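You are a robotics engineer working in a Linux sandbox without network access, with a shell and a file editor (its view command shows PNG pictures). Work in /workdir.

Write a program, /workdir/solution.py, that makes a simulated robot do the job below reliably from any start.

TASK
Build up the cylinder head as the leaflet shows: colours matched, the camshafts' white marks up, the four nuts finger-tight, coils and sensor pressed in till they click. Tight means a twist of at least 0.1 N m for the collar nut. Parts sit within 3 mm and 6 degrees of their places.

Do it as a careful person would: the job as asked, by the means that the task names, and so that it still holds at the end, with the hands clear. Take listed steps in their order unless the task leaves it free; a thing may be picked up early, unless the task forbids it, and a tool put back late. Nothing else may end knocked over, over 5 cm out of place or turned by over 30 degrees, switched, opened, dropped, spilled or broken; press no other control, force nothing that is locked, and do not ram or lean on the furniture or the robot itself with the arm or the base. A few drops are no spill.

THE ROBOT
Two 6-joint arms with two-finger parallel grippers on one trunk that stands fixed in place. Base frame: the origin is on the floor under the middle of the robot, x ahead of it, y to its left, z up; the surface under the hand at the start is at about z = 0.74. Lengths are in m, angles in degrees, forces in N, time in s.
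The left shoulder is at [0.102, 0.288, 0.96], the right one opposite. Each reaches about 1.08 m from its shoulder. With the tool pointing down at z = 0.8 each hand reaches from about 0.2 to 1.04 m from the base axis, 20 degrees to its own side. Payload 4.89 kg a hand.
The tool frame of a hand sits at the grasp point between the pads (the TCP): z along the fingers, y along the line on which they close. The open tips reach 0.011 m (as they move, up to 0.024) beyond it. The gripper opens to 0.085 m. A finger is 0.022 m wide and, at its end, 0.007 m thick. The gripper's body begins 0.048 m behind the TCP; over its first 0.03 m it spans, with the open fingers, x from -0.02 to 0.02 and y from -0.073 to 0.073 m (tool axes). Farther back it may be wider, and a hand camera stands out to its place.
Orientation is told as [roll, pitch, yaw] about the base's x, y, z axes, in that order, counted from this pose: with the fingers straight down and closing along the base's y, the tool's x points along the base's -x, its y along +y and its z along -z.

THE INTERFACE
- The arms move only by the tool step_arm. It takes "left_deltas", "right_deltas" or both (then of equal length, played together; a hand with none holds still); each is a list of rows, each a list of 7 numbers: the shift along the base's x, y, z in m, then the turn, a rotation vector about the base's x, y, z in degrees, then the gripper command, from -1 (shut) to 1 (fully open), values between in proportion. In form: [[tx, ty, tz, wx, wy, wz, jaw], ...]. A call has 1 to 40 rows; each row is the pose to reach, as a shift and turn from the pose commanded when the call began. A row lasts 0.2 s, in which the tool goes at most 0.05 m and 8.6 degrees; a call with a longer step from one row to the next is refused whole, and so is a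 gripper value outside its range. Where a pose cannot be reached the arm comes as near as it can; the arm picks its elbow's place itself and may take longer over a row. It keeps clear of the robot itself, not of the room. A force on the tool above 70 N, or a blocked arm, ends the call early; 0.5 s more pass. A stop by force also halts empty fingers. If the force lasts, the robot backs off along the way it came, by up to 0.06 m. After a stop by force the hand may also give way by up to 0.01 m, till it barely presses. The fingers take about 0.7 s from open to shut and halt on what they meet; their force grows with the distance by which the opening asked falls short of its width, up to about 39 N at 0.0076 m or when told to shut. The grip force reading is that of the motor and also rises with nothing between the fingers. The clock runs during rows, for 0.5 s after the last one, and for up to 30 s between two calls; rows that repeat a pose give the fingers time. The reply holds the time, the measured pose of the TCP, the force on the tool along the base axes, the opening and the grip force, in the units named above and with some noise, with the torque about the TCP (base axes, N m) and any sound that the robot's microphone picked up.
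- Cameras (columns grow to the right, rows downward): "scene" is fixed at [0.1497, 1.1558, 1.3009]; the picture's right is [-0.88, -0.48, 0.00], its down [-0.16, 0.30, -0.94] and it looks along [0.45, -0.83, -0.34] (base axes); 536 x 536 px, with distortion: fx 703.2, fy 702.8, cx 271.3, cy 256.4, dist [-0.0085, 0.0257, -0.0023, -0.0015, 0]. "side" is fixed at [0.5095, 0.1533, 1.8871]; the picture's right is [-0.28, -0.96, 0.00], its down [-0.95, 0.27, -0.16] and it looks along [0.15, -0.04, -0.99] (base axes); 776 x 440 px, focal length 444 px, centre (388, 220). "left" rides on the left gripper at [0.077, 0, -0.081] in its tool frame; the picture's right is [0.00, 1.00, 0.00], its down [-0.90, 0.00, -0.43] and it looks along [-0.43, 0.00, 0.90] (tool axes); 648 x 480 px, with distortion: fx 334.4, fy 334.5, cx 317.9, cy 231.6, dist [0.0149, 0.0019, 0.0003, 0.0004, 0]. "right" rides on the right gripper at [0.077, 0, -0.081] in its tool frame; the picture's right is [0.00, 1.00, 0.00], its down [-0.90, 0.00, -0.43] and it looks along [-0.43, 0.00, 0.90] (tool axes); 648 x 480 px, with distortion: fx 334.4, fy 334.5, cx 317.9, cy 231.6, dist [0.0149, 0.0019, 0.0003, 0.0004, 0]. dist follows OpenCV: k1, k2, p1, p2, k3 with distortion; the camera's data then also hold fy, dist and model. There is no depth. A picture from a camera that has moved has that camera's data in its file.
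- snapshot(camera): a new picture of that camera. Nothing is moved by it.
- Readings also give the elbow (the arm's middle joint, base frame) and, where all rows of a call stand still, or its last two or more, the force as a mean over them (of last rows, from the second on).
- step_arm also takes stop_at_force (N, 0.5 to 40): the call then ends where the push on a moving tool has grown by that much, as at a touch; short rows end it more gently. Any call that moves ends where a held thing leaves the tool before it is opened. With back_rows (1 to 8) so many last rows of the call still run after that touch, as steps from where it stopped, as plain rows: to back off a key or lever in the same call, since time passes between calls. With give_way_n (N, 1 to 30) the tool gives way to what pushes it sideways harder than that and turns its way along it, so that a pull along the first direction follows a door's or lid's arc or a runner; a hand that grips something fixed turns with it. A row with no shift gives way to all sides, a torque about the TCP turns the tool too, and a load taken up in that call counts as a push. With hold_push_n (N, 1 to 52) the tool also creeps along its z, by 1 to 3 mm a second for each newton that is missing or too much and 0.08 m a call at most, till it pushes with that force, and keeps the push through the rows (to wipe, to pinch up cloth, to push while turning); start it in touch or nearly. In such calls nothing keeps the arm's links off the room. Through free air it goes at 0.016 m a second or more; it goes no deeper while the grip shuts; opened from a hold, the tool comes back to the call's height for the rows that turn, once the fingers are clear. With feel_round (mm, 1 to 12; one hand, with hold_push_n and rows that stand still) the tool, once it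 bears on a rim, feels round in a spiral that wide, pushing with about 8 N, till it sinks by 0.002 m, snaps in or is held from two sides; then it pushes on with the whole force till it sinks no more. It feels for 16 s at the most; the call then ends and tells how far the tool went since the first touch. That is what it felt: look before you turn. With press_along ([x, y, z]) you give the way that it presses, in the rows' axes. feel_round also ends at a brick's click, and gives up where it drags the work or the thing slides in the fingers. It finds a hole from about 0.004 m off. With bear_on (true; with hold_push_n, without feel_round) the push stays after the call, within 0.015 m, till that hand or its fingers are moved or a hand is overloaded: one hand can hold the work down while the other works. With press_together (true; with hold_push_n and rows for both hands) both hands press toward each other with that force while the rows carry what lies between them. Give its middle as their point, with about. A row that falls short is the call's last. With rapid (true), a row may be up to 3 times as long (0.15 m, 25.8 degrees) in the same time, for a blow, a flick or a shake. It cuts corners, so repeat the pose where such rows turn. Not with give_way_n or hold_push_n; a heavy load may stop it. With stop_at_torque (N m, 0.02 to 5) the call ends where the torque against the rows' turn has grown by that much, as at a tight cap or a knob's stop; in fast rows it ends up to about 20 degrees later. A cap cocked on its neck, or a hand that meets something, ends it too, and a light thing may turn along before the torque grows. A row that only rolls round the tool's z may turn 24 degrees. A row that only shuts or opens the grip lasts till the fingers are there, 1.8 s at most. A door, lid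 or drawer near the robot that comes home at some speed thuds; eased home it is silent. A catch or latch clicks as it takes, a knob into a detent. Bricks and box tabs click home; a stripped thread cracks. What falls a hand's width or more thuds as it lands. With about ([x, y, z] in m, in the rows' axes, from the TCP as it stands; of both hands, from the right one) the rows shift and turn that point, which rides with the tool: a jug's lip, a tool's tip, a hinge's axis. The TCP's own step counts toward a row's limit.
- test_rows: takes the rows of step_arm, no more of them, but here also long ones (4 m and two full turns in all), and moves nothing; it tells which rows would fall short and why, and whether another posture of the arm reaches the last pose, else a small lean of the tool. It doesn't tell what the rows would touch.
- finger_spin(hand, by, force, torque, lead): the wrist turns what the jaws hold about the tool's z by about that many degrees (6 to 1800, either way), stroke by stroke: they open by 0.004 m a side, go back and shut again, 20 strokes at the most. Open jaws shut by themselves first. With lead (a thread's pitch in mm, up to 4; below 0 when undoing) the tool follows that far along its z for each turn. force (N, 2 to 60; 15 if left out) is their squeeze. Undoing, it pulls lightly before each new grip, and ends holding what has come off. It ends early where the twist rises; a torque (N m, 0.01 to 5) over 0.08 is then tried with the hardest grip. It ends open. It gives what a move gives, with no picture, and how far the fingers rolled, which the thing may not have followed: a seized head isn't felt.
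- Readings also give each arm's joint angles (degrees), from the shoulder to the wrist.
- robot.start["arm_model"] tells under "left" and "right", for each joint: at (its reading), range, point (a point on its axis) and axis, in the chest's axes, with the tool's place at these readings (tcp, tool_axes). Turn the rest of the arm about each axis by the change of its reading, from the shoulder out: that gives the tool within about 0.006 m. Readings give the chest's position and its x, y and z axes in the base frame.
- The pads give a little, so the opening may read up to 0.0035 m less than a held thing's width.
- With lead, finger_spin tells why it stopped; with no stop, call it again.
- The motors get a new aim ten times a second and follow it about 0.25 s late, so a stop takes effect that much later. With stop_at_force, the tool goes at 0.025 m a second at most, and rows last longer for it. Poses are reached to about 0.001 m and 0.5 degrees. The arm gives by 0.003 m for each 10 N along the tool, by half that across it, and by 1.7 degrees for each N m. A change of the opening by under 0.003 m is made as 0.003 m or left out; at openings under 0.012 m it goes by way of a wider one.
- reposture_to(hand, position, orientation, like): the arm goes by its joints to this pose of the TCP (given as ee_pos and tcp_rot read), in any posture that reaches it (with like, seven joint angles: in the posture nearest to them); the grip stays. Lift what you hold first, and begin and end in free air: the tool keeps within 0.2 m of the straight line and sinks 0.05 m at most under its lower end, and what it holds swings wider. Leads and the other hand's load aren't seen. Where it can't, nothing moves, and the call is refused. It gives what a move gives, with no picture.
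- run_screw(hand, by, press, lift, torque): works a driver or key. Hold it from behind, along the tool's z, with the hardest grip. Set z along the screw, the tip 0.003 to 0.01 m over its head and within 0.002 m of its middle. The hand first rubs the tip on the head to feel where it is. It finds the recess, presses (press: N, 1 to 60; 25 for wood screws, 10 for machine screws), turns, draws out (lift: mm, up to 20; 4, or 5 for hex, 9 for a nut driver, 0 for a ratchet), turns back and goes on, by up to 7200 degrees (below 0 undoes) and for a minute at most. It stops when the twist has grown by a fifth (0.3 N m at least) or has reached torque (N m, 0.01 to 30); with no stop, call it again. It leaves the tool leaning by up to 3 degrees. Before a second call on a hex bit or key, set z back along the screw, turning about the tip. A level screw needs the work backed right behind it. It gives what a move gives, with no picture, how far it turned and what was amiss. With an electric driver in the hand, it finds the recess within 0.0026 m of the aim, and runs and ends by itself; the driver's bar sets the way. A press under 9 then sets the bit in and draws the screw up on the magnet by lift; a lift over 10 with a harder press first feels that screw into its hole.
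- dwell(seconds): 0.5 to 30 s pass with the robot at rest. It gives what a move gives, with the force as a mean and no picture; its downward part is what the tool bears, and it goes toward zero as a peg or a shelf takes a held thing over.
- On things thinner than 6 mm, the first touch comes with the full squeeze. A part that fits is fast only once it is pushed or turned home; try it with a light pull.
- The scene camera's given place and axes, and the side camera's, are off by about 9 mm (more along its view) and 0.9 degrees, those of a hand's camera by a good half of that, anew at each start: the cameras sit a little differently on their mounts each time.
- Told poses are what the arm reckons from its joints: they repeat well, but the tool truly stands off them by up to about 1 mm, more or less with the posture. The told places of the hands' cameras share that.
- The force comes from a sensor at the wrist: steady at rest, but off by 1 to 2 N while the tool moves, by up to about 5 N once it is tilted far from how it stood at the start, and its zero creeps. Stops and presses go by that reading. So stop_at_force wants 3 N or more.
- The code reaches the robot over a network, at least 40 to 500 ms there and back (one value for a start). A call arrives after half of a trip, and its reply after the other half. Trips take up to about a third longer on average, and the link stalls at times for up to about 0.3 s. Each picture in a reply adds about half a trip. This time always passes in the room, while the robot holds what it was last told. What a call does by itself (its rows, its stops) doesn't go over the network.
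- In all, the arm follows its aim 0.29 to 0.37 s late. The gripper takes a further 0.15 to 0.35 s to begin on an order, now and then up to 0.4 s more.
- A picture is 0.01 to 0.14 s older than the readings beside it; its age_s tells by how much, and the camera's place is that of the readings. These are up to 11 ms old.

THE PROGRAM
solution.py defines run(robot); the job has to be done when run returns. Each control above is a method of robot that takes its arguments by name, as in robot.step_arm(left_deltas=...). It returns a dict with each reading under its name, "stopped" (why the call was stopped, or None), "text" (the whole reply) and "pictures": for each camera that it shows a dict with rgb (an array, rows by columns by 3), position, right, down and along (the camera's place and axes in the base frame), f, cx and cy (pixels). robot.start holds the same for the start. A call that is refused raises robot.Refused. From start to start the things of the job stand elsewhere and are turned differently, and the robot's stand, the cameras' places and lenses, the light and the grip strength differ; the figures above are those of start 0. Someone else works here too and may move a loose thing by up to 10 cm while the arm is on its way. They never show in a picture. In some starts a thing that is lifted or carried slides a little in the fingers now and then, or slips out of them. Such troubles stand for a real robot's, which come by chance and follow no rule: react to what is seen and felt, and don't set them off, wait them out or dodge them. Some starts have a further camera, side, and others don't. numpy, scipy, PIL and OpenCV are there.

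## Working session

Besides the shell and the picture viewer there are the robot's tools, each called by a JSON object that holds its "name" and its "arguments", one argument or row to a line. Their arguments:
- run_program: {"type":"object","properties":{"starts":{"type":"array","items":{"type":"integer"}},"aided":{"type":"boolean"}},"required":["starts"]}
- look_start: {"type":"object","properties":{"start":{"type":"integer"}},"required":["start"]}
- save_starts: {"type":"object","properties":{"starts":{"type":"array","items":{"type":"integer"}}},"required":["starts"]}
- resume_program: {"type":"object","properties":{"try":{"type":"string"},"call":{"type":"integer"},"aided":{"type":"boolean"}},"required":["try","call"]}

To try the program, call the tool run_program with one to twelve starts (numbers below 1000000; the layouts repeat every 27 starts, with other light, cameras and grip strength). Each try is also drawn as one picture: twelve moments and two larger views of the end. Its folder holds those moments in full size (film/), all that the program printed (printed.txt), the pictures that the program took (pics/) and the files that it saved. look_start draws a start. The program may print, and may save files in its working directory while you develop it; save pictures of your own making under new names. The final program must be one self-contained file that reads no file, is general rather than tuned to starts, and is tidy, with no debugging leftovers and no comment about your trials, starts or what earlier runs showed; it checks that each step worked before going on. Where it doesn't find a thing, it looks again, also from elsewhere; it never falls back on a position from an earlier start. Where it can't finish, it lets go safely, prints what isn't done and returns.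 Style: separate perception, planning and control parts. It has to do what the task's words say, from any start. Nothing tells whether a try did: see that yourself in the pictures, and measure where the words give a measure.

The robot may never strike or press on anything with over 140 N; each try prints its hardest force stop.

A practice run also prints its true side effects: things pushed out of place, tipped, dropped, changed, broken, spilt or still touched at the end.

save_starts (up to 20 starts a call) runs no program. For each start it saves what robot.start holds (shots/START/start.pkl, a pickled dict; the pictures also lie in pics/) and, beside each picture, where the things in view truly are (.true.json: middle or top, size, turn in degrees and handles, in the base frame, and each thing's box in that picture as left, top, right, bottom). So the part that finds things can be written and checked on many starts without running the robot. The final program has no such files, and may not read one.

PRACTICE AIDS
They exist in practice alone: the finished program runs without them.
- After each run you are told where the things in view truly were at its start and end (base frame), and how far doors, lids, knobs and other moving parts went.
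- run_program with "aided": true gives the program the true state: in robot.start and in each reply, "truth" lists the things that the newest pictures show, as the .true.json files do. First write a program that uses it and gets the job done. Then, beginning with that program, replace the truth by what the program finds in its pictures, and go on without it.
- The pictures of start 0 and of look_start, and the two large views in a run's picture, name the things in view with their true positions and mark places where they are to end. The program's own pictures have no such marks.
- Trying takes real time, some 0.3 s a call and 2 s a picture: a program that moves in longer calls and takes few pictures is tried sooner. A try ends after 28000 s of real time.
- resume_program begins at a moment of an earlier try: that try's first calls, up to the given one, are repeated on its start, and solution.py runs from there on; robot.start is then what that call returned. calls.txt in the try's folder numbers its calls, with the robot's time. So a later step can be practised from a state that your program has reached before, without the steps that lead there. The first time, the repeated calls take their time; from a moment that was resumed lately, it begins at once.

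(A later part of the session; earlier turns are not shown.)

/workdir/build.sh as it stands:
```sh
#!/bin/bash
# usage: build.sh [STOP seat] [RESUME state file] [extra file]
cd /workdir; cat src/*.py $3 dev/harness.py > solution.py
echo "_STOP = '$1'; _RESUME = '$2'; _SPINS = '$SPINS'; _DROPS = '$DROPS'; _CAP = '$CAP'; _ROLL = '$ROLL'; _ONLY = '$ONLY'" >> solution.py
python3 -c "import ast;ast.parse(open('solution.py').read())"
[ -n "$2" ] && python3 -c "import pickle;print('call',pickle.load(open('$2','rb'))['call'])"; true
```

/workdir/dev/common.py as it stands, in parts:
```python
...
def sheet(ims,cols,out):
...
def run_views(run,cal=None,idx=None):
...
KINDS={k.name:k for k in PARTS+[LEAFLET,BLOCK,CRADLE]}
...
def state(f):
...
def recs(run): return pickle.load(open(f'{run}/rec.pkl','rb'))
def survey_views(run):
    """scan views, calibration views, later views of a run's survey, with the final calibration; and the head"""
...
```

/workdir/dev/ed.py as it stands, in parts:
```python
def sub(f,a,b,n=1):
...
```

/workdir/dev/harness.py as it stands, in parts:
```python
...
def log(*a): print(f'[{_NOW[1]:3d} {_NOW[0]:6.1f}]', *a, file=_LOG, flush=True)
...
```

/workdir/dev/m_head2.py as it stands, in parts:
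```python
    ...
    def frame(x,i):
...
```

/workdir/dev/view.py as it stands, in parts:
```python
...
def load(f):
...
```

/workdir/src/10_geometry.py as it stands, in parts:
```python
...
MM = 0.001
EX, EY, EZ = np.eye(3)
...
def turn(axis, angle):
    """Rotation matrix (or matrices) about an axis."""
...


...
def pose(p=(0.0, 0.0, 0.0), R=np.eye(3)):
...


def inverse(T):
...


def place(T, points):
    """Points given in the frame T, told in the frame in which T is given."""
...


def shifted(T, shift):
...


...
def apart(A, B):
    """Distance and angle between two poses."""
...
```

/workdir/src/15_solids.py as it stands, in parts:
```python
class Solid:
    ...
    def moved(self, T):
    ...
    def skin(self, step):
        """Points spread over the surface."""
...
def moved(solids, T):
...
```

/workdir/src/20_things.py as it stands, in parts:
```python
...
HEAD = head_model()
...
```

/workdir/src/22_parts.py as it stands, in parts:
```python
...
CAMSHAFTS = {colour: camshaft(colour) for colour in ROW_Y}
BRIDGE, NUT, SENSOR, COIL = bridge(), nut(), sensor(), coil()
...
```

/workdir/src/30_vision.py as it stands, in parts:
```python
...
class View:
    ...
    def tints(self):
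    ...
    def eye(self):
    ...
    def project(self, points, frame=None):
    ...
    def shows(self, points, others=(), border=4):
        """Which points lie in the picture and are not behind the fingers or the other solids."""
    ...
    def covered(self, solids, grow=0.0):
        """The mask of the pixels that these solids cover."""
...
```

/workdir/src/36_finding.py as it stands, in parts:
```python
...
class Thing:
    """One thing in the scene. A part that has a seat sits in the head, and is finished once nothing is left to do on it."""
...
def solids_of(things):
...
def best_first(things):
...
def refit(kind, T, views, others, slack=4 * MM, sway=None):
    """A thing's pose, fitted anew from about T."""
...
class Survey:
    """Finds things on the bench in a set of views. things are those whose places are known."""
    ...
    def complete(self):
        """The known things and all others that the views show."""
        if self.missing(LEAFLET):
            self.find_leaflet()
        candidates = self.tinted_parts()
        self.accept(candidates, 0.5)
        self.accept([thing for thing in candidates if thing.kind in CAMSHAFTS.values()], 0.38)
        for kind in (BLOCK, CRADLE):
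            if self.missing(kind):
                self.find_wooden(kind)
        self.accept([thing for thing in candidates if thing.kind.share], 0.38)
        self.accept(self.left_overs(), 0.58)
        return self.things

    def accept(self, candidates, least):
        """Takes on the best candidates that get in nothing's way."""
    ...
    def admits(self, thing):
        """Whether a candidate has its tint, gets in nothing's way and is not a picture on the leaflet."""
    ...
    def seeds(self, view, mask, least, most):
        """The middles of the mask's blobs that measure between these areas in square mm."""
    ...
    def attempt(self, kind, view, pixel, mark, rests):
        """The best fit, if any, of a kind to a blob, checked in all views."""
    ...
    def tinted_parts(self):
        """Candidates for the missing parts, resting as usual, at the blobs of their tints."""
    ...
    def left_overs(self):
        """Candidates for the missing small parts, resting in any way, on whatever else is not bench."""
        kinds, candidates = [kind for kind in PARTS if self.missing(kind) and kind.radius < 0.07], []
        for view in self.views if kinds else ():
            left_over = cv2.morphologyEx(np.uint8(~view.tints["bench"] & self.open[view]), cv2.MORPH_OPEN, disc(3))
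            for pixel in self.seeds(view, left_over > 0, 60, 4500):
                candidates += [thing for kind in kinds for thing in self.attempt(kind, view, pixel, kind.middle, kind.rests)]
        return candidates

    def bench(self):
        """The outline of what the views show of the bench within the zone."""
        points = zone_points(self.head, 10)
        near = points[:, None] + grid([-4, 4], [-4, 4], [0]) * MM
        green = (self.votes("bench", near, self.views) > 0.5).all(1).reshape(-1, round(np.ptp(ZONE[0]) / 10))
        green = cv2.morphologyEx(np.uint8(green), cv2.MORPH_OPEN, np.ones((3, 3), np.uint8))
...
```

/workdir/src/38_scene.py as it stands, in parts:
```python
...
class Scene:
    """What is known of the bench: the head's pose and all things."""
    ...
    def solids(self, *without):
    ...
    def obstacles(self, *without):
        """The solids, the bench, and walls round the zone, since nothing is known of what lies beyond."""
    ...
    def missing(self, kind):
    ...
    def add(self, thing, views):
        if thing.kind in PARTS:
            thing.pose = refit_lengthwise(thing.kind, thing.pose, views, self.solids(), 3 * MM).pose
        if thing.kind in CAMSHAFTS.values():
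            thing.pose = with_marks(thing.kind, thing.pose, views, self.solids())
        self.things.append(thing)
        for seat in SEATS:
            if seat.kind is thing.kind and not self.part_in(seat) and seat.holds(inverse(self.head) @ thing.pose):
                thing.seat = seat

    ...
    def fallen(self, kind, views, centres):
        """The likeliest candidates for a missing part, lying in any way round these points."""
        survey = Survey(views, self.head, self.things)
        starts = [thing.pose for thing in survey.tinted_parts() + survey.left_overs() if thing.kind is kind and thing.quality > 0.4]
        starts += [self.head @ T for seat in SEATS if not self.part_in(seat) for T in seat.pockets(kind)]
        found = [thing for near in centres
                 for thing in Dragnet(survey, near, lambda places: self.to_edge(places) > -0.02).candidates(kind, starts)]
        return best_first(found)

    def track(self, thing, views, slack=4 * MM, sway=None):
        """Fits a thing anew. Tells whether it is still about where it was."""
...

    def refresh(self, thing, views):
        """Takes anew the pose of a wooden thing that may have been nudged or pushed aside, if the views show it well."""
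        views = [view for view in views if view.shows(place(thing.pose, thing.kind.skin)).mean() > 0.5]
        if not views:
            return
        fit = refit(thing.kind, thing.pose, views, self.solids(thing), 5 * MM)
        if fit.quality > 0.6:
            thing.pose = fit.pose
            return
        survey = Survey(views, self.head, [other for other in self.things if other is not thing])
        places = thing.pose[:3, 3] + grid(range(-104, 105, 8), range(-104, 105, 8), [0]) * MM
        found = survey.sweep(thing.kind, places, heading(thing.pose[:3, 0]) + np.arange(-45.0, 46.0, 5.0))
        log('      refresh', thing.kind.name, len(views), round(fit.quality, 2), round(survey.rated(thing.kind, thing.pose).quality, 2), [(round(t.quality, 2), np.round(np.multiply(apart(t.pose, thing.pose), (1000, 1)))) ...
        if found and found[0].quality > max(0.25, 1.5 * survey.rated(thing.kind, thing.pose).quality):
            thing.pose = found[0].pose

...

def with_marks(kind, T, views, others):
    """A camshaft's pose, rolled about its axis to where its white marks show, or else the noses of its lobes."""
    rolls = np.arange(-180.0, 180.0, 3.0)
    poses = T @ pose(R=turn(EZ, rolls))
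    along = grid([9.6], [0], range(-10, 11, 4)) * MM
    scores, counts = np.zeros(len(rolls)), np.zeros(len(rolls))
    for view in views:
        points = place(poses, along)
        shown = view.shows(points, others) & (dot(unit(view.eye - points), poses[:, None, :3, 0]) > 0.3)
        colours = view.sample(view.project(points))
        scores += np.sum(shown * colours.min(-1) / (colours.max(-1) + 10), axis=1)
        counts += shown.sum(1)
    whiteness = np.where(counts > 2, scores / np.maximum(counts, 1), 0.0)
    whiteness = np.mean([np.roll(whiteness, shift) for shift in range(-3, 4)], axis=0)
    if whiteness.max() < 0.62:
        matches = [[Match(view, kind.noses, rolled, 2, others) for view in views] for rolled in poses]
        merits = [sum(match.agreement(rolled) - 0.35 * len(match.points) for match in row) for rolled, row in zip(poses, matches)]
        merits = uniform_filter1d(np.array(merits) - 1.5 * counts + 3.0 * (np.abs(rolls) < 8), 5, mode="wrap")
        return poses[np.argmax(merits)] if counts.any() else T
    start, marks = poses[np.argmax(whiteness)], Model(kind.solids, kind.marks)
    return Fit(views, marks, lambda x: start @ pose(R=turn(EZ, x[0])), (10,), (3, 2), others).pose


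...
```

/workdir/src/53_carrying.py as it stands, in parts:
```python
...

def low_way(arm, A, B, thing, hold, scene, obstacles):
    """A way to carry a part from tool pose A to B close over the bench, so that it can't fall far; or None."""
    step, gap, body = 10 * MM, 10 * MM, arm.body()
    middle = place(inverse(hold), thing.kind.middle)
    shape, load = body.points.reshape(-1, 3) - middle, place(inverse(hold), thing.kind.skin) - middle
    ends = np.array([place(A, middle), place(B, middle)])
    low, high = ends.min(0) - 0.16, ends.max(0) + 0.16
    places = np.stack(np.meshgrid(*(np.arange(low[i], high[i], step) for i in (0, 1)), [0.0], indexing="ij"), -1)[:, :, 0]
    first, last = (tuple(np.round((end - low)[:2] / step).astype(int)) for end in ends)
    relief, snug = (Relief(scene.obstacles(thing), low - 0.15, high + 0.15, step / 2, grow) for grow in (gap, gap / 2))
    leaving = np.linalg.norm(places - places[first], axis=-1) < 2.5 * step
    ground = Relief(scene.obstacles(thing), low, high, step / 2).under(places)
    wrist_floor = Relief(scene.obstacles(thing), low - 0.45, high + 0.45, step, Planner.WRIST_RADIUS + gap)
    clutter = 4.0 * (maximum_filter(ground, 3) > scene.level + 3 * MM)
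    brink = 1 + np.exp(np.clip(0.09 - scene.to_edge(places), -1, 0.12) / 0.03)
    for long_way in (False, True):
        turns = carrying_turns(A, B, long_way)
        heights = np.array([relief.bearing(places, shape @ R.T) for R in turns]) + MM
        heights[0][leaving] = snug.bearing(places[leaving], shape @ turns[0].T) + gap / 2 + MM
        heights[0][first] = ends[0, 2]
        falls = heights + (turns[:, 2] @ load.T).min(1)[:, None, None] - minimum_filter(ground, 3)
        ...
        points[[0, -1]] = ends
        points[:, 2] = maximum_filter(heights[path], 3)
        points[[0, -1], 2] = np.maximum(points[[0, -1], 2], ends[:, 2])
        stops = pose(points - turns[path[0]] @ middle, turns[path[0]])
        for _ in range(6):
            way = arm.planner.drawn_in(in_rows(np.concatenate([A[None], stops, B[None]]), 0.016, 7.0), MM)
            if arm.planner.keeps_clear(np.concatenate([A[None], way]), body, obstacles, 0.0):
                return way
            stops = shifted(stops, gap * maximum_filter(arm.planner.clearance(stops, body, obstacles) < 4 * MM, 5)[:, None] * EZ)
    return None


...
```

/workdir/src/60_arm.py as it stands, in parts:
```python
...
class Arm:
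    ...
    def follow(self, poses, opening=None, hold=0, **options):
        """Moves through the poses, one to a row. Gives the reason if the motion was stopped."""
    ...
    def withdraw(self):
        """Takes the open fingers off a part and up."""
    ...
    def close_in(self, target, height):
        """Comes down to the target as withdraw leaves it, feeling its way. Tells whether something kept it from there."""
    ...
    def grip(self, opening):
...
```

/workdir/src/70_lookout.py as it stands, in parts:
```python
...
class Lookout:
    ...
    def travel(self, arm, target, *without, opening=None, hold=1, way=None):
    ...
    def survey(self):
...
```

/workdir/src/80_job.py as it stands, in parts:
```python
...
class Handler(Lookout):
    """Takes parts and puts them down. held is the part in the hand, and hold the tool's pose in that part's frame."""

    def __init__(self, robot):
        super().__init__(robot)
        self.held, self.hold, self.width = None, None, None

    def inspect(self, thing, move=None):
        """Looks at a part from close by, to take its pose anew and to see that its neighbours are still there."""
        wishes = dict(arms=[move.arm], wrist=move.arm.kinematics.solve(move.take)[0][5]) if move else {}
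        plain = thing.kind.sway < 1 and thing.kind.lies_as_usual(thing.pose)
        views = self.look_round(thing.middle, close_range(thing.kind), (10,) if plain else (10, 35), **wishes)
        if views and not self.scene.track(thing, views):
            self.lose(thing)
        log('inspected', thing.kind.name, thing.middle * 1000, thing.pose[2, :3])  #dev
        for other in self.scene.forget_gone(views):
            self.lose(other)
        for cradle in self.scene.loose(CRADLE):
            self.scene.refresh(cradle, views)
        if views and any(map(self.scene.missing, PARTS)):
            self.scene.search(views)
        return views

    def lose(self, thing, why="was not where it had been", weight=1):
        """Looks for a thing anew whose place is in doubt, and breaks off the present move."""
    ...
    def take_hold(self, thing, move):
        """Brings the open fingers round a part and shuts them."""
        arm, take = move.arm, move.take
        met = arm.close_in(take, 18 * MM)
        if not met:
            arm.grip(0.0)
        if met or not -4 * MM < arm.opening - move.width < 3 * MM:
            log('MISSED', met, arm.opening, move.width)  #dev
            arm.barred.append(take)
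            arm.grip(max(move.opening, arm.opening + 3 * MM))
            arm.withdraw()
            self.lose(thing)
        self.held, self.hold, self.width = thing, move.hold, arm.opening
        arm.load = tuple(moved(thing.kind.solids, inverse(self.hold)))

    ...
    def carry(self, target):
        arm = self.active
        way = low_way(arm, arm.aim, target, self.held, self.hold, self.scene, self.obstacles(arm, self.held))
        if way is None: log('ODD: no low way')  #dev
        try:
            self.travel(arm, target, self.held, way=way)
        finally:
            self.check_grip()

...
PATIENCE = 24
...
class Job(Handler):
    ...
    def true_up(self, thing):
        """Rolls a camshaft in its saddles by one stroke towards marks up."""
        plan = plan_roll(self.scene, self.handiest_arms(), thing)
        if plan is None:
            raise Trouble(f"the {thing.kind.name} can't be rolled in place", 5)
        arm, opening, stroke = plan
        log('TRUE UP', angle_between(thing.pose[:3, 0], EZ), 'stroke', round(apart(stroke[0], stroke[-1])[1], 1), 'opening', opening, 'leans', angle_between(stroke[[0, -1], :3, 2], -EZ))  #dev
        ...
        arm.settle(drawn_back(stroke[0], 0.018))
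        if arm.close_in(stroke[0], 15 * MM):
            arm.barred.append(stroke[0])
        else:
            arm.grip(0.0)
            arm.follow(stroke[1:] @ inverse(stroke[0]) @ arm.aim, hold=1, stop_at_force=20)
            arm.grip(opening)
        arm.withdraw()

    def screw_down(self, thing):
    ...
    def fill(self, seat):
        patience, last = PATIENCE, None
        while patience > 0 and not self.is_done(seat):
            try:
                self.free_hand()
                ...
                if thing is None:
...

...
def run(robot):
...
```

View /workdir/pics/a.png

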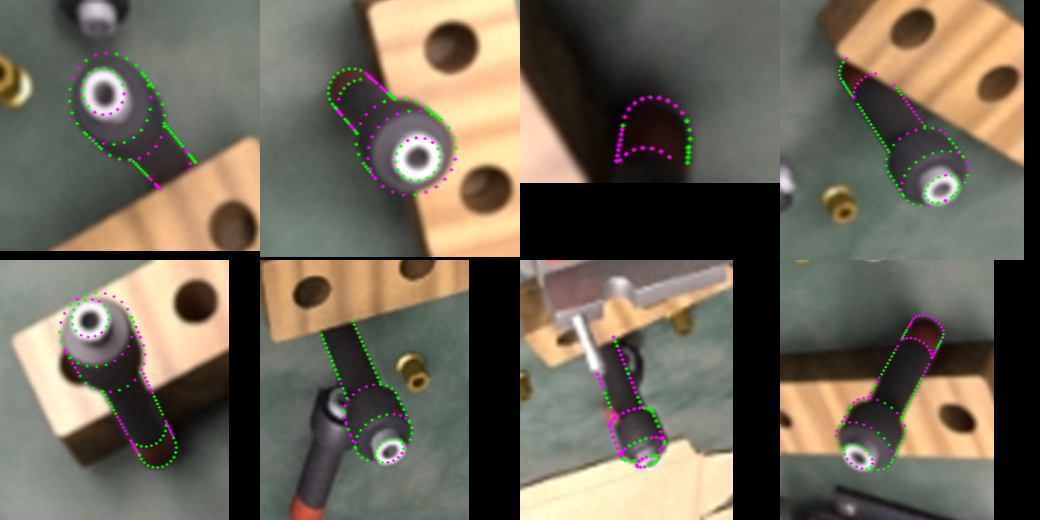

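```bash
cd /workdir; python3 - <<'E'
exec(open('dev/ed.py').read())
sub('36_finding.py','''                candidates += [thing for kind in kinds for thing in self.attempt(kind, view, pixel, kind.middle, kind.rests)]
        return candidates
''','''                candidates += [thing for kind in kinds for thing in self.attempt(kind, view, pixel, kind.middle, kind.rests)]
        return candidates

    def standing_coils(self):
        """Candidates for a missing coil that stands upright, at the bright rings that may be its top."""
        return [thing for view in self.views if self.missing(COIL) for pixel in self.seeds(view, view.tints["white"], 40, 700)
                for thing in self.attempt(COIL, view, pixel, COIL.skin[:, 2].max() * EZ, COIL.rests[1:2])]
''')
sub('36_finding.py','''        self.accept(self.left_overs(), 0.58)
''','''        self.accept(self.standing_coils(), 0.52)
        self.accept(self.left_overs(), 0.58)
''')
sub('38_scene.py','''        starts = [thing.pose for thing in survey.tinted_parts() + survey.left_overs() if thing.kind is kind and thing.quality > 0.4]
''','''        starts = [thing.pose for thing in survey.tinted_parts() + survey.standing_coils() + survey.left_overs()
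                  if thing.kind is kind and thing.quality > 0.4]
''')
sub('38_scene.py','''        if thing.kind in CAMSHAFTS.values():
            thing.pose = with_marks(thing.kind, thing.pose, views, self.solids())
''','''        if thing.kind in CAMSHAFTS.values():
            fits = [refit(thing.kind, T, views, self.solids(), 6 * MM) for T in (thing.pose, thing.pose @ END_FOR_END)]
            thing.pose = fits[1].pose if fits[1].merit > fits[0].merit + 15 else thing.pose
            thing.pose = with_marks(thing.kind, thing.pose, views, self.solids())
''')
sub('38_scene.py','''    def refresh(self, thing, views):''','''    def check_ends(self, thing, views):
        """Turns a camshaft's pose end for end if these close views show its sprocket at the other end."""
        own, other = (toothed(thing.kind, T, views, self.solids(thing)) for T in (thing.pose, thing.pose @ END_FOR_END))
        log('      ends', round(own, 2), round(other, 2), 'FLIPPED' * int(other > own + 0.7))  #dev
        if other > own + 0.7:
            thing.pose = thing.pose @ END_FOR_END
            self.track(thing, views)

    def refresh(self, thing, views):''')
sub('38_scene.py','''def with_marks(kind, T, views, others):''','''END_FOR_END = pose(R=turn(EX, 180))


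def toothed(kind, T, views, others):
    """How clearly the views show teeth where a camshaft at T has its sprocket's rim; below 0 if all is smooth there."""
    rim, score = place(T, turn(EZ, np.arange(0, 360, 2)) @ [24.5, 0, 109.3] * MM), 0.0
    shaft = moved([solid for solid in kind.solids if solid.frame[2, 3] < 0.1], T)
    for view in views:
        cells = view.cells(view.project(rim))
        shade = cv2.GaussianBlur(np.log(view.rgb.mean(-1) + 12), (0, 0), 0.9)
        slopes = np.hypot(*np.gradient(shade))[cells]
        shown = view.shows(rim, others) & ~view.covered(view.screens + shaft, 2 * MM)[cells]
        for counted, least, most in ((shown, -1, 0), (shown & ~view.covered(others, 1.5 * MM)[cells], 0, 1)):
            score += np.clip(np.log(np.median(slopes[counted]) / 0.032 + 1e-3), least, most) if counted.sum() > 25 else 0.0
    return score


def with_marks(kind, T, views, others):''')
sub('80_job.py','''            self.lose(thing)
        log('inspected',''','''            self.lose(thing)
        if thing.kind in CAMSHAFTS.values():
            self.scene.check_ends(thing, views)
        log('inspected',''')
# wider berth after a mishap
sub('53_carrying.py','''def low_way(arm, A, B, thing, hold, scene, obstacles):
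    """A way to carry a part from tool pose A to B close over the bench, so that it can't fall far; or None."""
    step, gap, body = 10 * MM, 10 * MM, arm.body()
''','''def low_way(arm, A, B, thing, hold, scene, obstacles, gap=10 * MM):
    """A way to carry a part from tool pose A to B close over the bench, so that it can't fall far; or None."""
    step, body = 10 * MM, arm.body()
''')
sub('53_carrying.py','shifted(stops, gap * maximum_filter','shifted(stops, step * maximum_filter')
sub('53_carrying.py','Planner.WRIST_RADIUS + gap)','Planner.WRIST_RADIUS + step)')
sub('80_job.py','''        way = low_way(arm, arm.aim, target, self.held, self.hold, self.scene, self.obstacles(arm, self.held))
        if way is None: log('ODD: no low way')  #dev
        try:
            self.travel(arm, target, self.held, way=way)
        finally:
''','''        way = low_way(arm, arm.aim, target, self.held, self.hold, self.scene, self.obstacles(arm, self.held), self.berth)
        if way is None: log('ODD: no low way')  #dev
        try:
            self.travel(arm, target, self.held, way=way)
        except Trouble:
            self.berth = min(self.berth + 20 * MM, 50 * MM)
            raise
        finally:
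''')
sub('80_job.py','''    """Takes parts and puts them down. held is the part in the hand, and hold the tool's pose in that part's frame."""
''','''    """Takes parts and puts them down.

    held is the part in the hand, and hold the tool's pose in that part's frame. berth is the room that it is
    given when carried, which grows once it has met something.
    """
''')
sub('80_job.py','self.held, self.hold, self.width = None, None, None','self.held, self.hold, self.width, self.berth = None, None, None, None')
sub('80_job.py','self.held, self.hold, self.width = thing, move.hold, arm.opening','self.held, self.hold, self.width, self.berth = thing, move.hold, arm.opening, 10 * MM')
sub('53_carrying.py','obstacles, gap=10 * MM):','obstacles, gap):')
sub('80_job.py','''        if arm.close_in(stroke[0], 15 * MM):
            arm.barred.append(stroke[0])
        else:
            arm.grip(0.0)
            arm.follow(stroke[1:] @ inverse(stroke[0]) @ arm.aim, hold=1, stop_at_force=20)
            arm.grip(opening)
        arm.withdraw()
''','''        met = arm.close_in(stroke[0], 15 * MM)
        if not met:
            arm.grip(0.0)
        if met or arm.opening < opening / 2:
            arm.barred += [stroke[0]] * (1 if met else 4)
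        else:
            arm.follow(stroke[1:] @ inverse(stroke[0]) @ arm.aim, hold=1, stop_at_force=20)
        arm.grip(opening)
        arm.withdraw()
''')
sub('80_job.py','patience, last = PATIENCE, None','patience, last = PATIENCE, "it did not come right"')
E
grep -n "self.held\b.*=\|\.held =" dev/harness.py | head; grep -n "class Solid" -A12 src/15_solids.py; grep -n "^def rod" -A6 src/15_solids.py
cat > dev/t_stand.py <<'E'
exec(open('/workdir/dev/common.py').read())
def one(run):
    scan,cal,later,H=survey_views(run); sc,arms=state(run+'/state_bluetappet1.pkl'); o=[]
    things=[t for t in sc.things if t.kind is not COIL]+[t for t in sc.things if t.kind is COIL][:1]
    sv=Survey(scan,H,things); t=time.time(); C=best_first(sv.standing_coils())
    return run[5:],round(time.time()-t,1),[((c.middle*1000).round(),round(c.quality,2),sv.admits(c)) for c in C[:1]]
from multiprocessing import Pool
runs=sorted(r for r in glob.glob('runs/02[135]_*') if os.path.exists(r+'/state_bluetappet1.pkl'))
R=Pool(2).map(one,runs,1); print('time',max(r[1] for r in R))
for r in sorted([r for r in R if r[2]],key=lambda r:-r[2][0][1])[:7]: print(r)
E
python3 dev/t_stand.py
```

```text
1:class Solid:
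2-    """A box or an upright cylinder in a frame of its own, with half sizes."""
3-
4-    def __init__(self, frame, half, is_round):
5-        self.frame, self.half, self.is_round = frame, np.asarray(half, float), is_round
6-        self.radius = np.linalg.norm(self.half[1:] if is_round else self.half)
7-
8-    @cached_property
9-    def bounds(self):
10-        extent = np.abs(self.frame[:3, :3]) @ self.half
11-        return np.array([self.frame[:3, 3] - extent, self.frame[:3, 3] + extent])
12-
13-    def moved(self, T):
77:def rod(radius, z0, z1, x=0.0, y=0.0):
78-    """An upright cylinder, in mm."""
79-    return bar((x, y, z0), (x, y, z1), radius)
80-
81-
82-def moved(solids, T):
83-    return [solid.moved(T) for solid in solids]
time 0.5
('021_start150', 0.3, [(array([ 794., -252.,  792.]), np.float64(0.62), np.True_)])
('023_start177', 0.4, [(array([ 794., -252.,  791.]), np.float64(0.6), np.True_)])
('025_start204', 0.5, [(array([ 795., -252.,  791.]), np.float64(0.58), np.True_)])
('025_start209', 0.4, [(array([ 781., -457.,  790.]), np.float64(0.26), np.True_)])
('025_start210', 0.5, [(array([ 697., -168.,  790.]), np.float64(0.17), np.True_)])
('021_start156', 0.5, [(array([ 698., -168.,  790.]), np.float64(0.16), np.True_)])
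('021_start158', 0.4, [(array([870., 471., 789.]), np.float64(0.14), np.True_)])
```

```bash
cd /workdir; sed -i 's/self.accept(self.standing_coils(), 0.52)/self.accept(self.standing_coils(), COIL.plausible)/' src/36_finding.py; cat > dev/t_flip5.py <<'E'
exec(open('/workdir/dev/common.py').read())
def one(run):
    R=recs(run); out=[]; last=[]; st=pickle.load(open(f'{run}/state_bluetappet1.pkl','rb'))
    for l in open(run+'/log.txt'):
        if ' look ' in l and 'last' not in l: last.append(int(l.split()[-1]))
        if 'inspected' in l and 'camshaft' in l:
            name=l.split('inspected ')[1].split(' [')[0]; kind=KINDS[name]; idx=last[-2:]
            if idx[-1]+1>=len(R): continue
            V=run_views(run,idx=idx); th=R[idx[-1]+1]['things']; T=[T for k,T,s in th if k==name]
            if not T: continue
            T=T[0]@(END_FOR_END if '025_start204' in run else np.eye(4))
            sc=Scene(st['head']); sc.things=[Thing(KINDS[k],P) for k,P,s in th if k!=name]; others=sc.solids()
            t=Thing(kind,T@END_FOR_END); sc.things.append(t); ok=sc.track(t,V); sc.check_ends(t,V)
            out.append((toothed(kind,T,V,others)-toothed(kind,T@END_FOR_END,V,others),run[5:],name,ok,np.multiply(apart(t.pose,T),(1000,1)).round(1)))
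    return out
from multiprocessing import Pool
runs=sorted(r for r in glob.glob('runs/0[12]*') if r[5:8]>='017' and os.path.exists(r+'/state_bluetappet1.pkl') and os.path.exists(r+'/rec.pkl'))
R=sum(Pool(2).map(one,runs,1),[]); print(len(R),np.percentile([r[0] for r in R],[0,1,5,25,50]),'tracked when reversed',sum(r[3] for r in R))
for r in sorted(R,key=lambda r:r[0])[:5]: print(r)
for r in sorted(R,key=lambda r:-r[4][1])[:5]: print(r)
for r in sorted(R,key=lambda r:-r[4][0])[:3]: print(r)
E
time python3 dev/t_flip5.py
```

```text
290 [-3.19 -2.46  1.5   2.36  3.  ] tracked when reversed 289
(np.float32(-3.1943278), '018_start97', 'blue camshaft', True, array([  0.1, 179.9]))
(np.float32(-3.105628), '018_start97', 'blue camshaft', True, array([  1.3, 177.4]))
(np.float32(-2.7345436), '018_start97', 'blue camshaft', True, array([  0.3, 179.8]))
(np.float32(-2.4272308), '018_start97', 'blue camshaft', True, array([  0.8, 179.3]))
(np.float32(-2.267739), '018_start97', 'blue camshaft', False, array([  0., 180.]))
(np.float32(-2.267739), '018_start97', 'blue camshaft', False, array([  0., 180.]))
(np.float32(-3.1943278), '018_start97', 'blue camshaft', True, array([  0.1, 179.9]))
(np.float32(0.005249977), '018_start97', 'blue camshaft', True, array([  0.2, 179.9]))
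(np.float32(0.32280278), '019_start103', 'blue camshaft', True, array([  0.1, 179.9]))
(np.float32(0.37087435), '019_start97', 'blue camshaft', True, array([  0.8, 179.9]))
(np.float32(0.0), '023_start147', 'red camshaft', True, array([11.2,  7. ]))
(np.float32(0.99752307), '020_start139', 'red camshaft', True, array([3.1, 3.4]))
(np.float32(2.4475508), '021_start153', 'blue camshaft', True, array([2.6, 1.5]))
real	2m47.224s
user	5m27.875s
sys	0m0.953s
```

```bash
cd /workdir; cat > dev/t_flip3.py <<'E'
exec(open('/workdir/dev/common.py').read())
DISC=np.array([turn(EZ,a)@[24.5,0,109] for a in range(0,360,10)])*MM
ims=[]
for run,name,lo,hi in (('018_start97','blue camshaft',-9,-3.15),('019_start103','blue camshaft',0,0.5),('023_start147','red camshaft',-0.1,0.1)):
    run='runs/'+run; R=recs(run); last=[]; st=pickle.load(open(f'{run}/state_bluetappet1.pkl','rb'))
    for l in open(run+'/log.txt'):
        if ' look ' in l and 'last' not in l: last.append(int(l.split()[-1]))
        if 'inspected '+name in l:
            idx=last[-2:]; th=R[idx[-1]+1]['things']; T=[T for k,T,s in th if k==name][0]; V=run_views(run,idx=idx); kind=KINDS[name]
            others=moved(HEAD.solids,st['head'])+solids_of(Thing(KINDS[k],P) for k,P,s in th if k!=name)
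            a,b=toothed(kind,T,V,others),toothed(kind,T@END_FOR_END,V,others)
            if lo<=a-b<hi:
                print(run,idx,a,b)
                for v in V:
                    im=v.raw.copy()
                    for p in v.project(place(T,DISC)): cv2.circle(im,tuple(np.int32(p)),1,(255,0,255),-1)
                    ims.append(cv2.resize(im,None,fx=0.6,fy=0.6,interpolation=cv2.INTER_AREA))
                break
sheet(ims[::2]+ims[1::2],3,'pics/a.png')
E
python3 dev/t_flip3.py
```

```text
runs/018_start97 [173, 174] -1.2724967 1.9218313
runs/019_start103 [84, 85] 0.32280278 0.0
runs/023_start147 [60, 61] 0.0 0.0
```

View /workdir/pics/a.png

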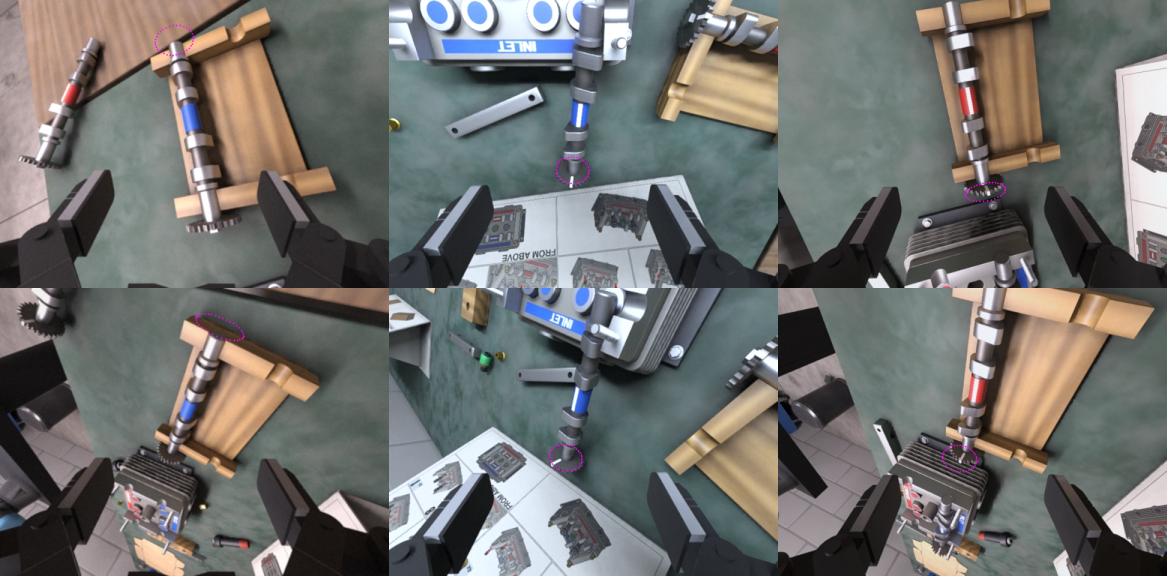

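```bash
cd /workdir; sed -i 's/low_way(arm,A,B,thing,\(move.\)\?hold,sc,\(obs\|obstacles\))/low_way(arm,A,B,thing,\1hold,sc,\2,0.01)/' dev/t_low.py dev/t_low3.py; grep -n "low_way\|def carry\|berth" dev/harness.py; CAP=4200 ./build.sh
```

```text
(no output)
```

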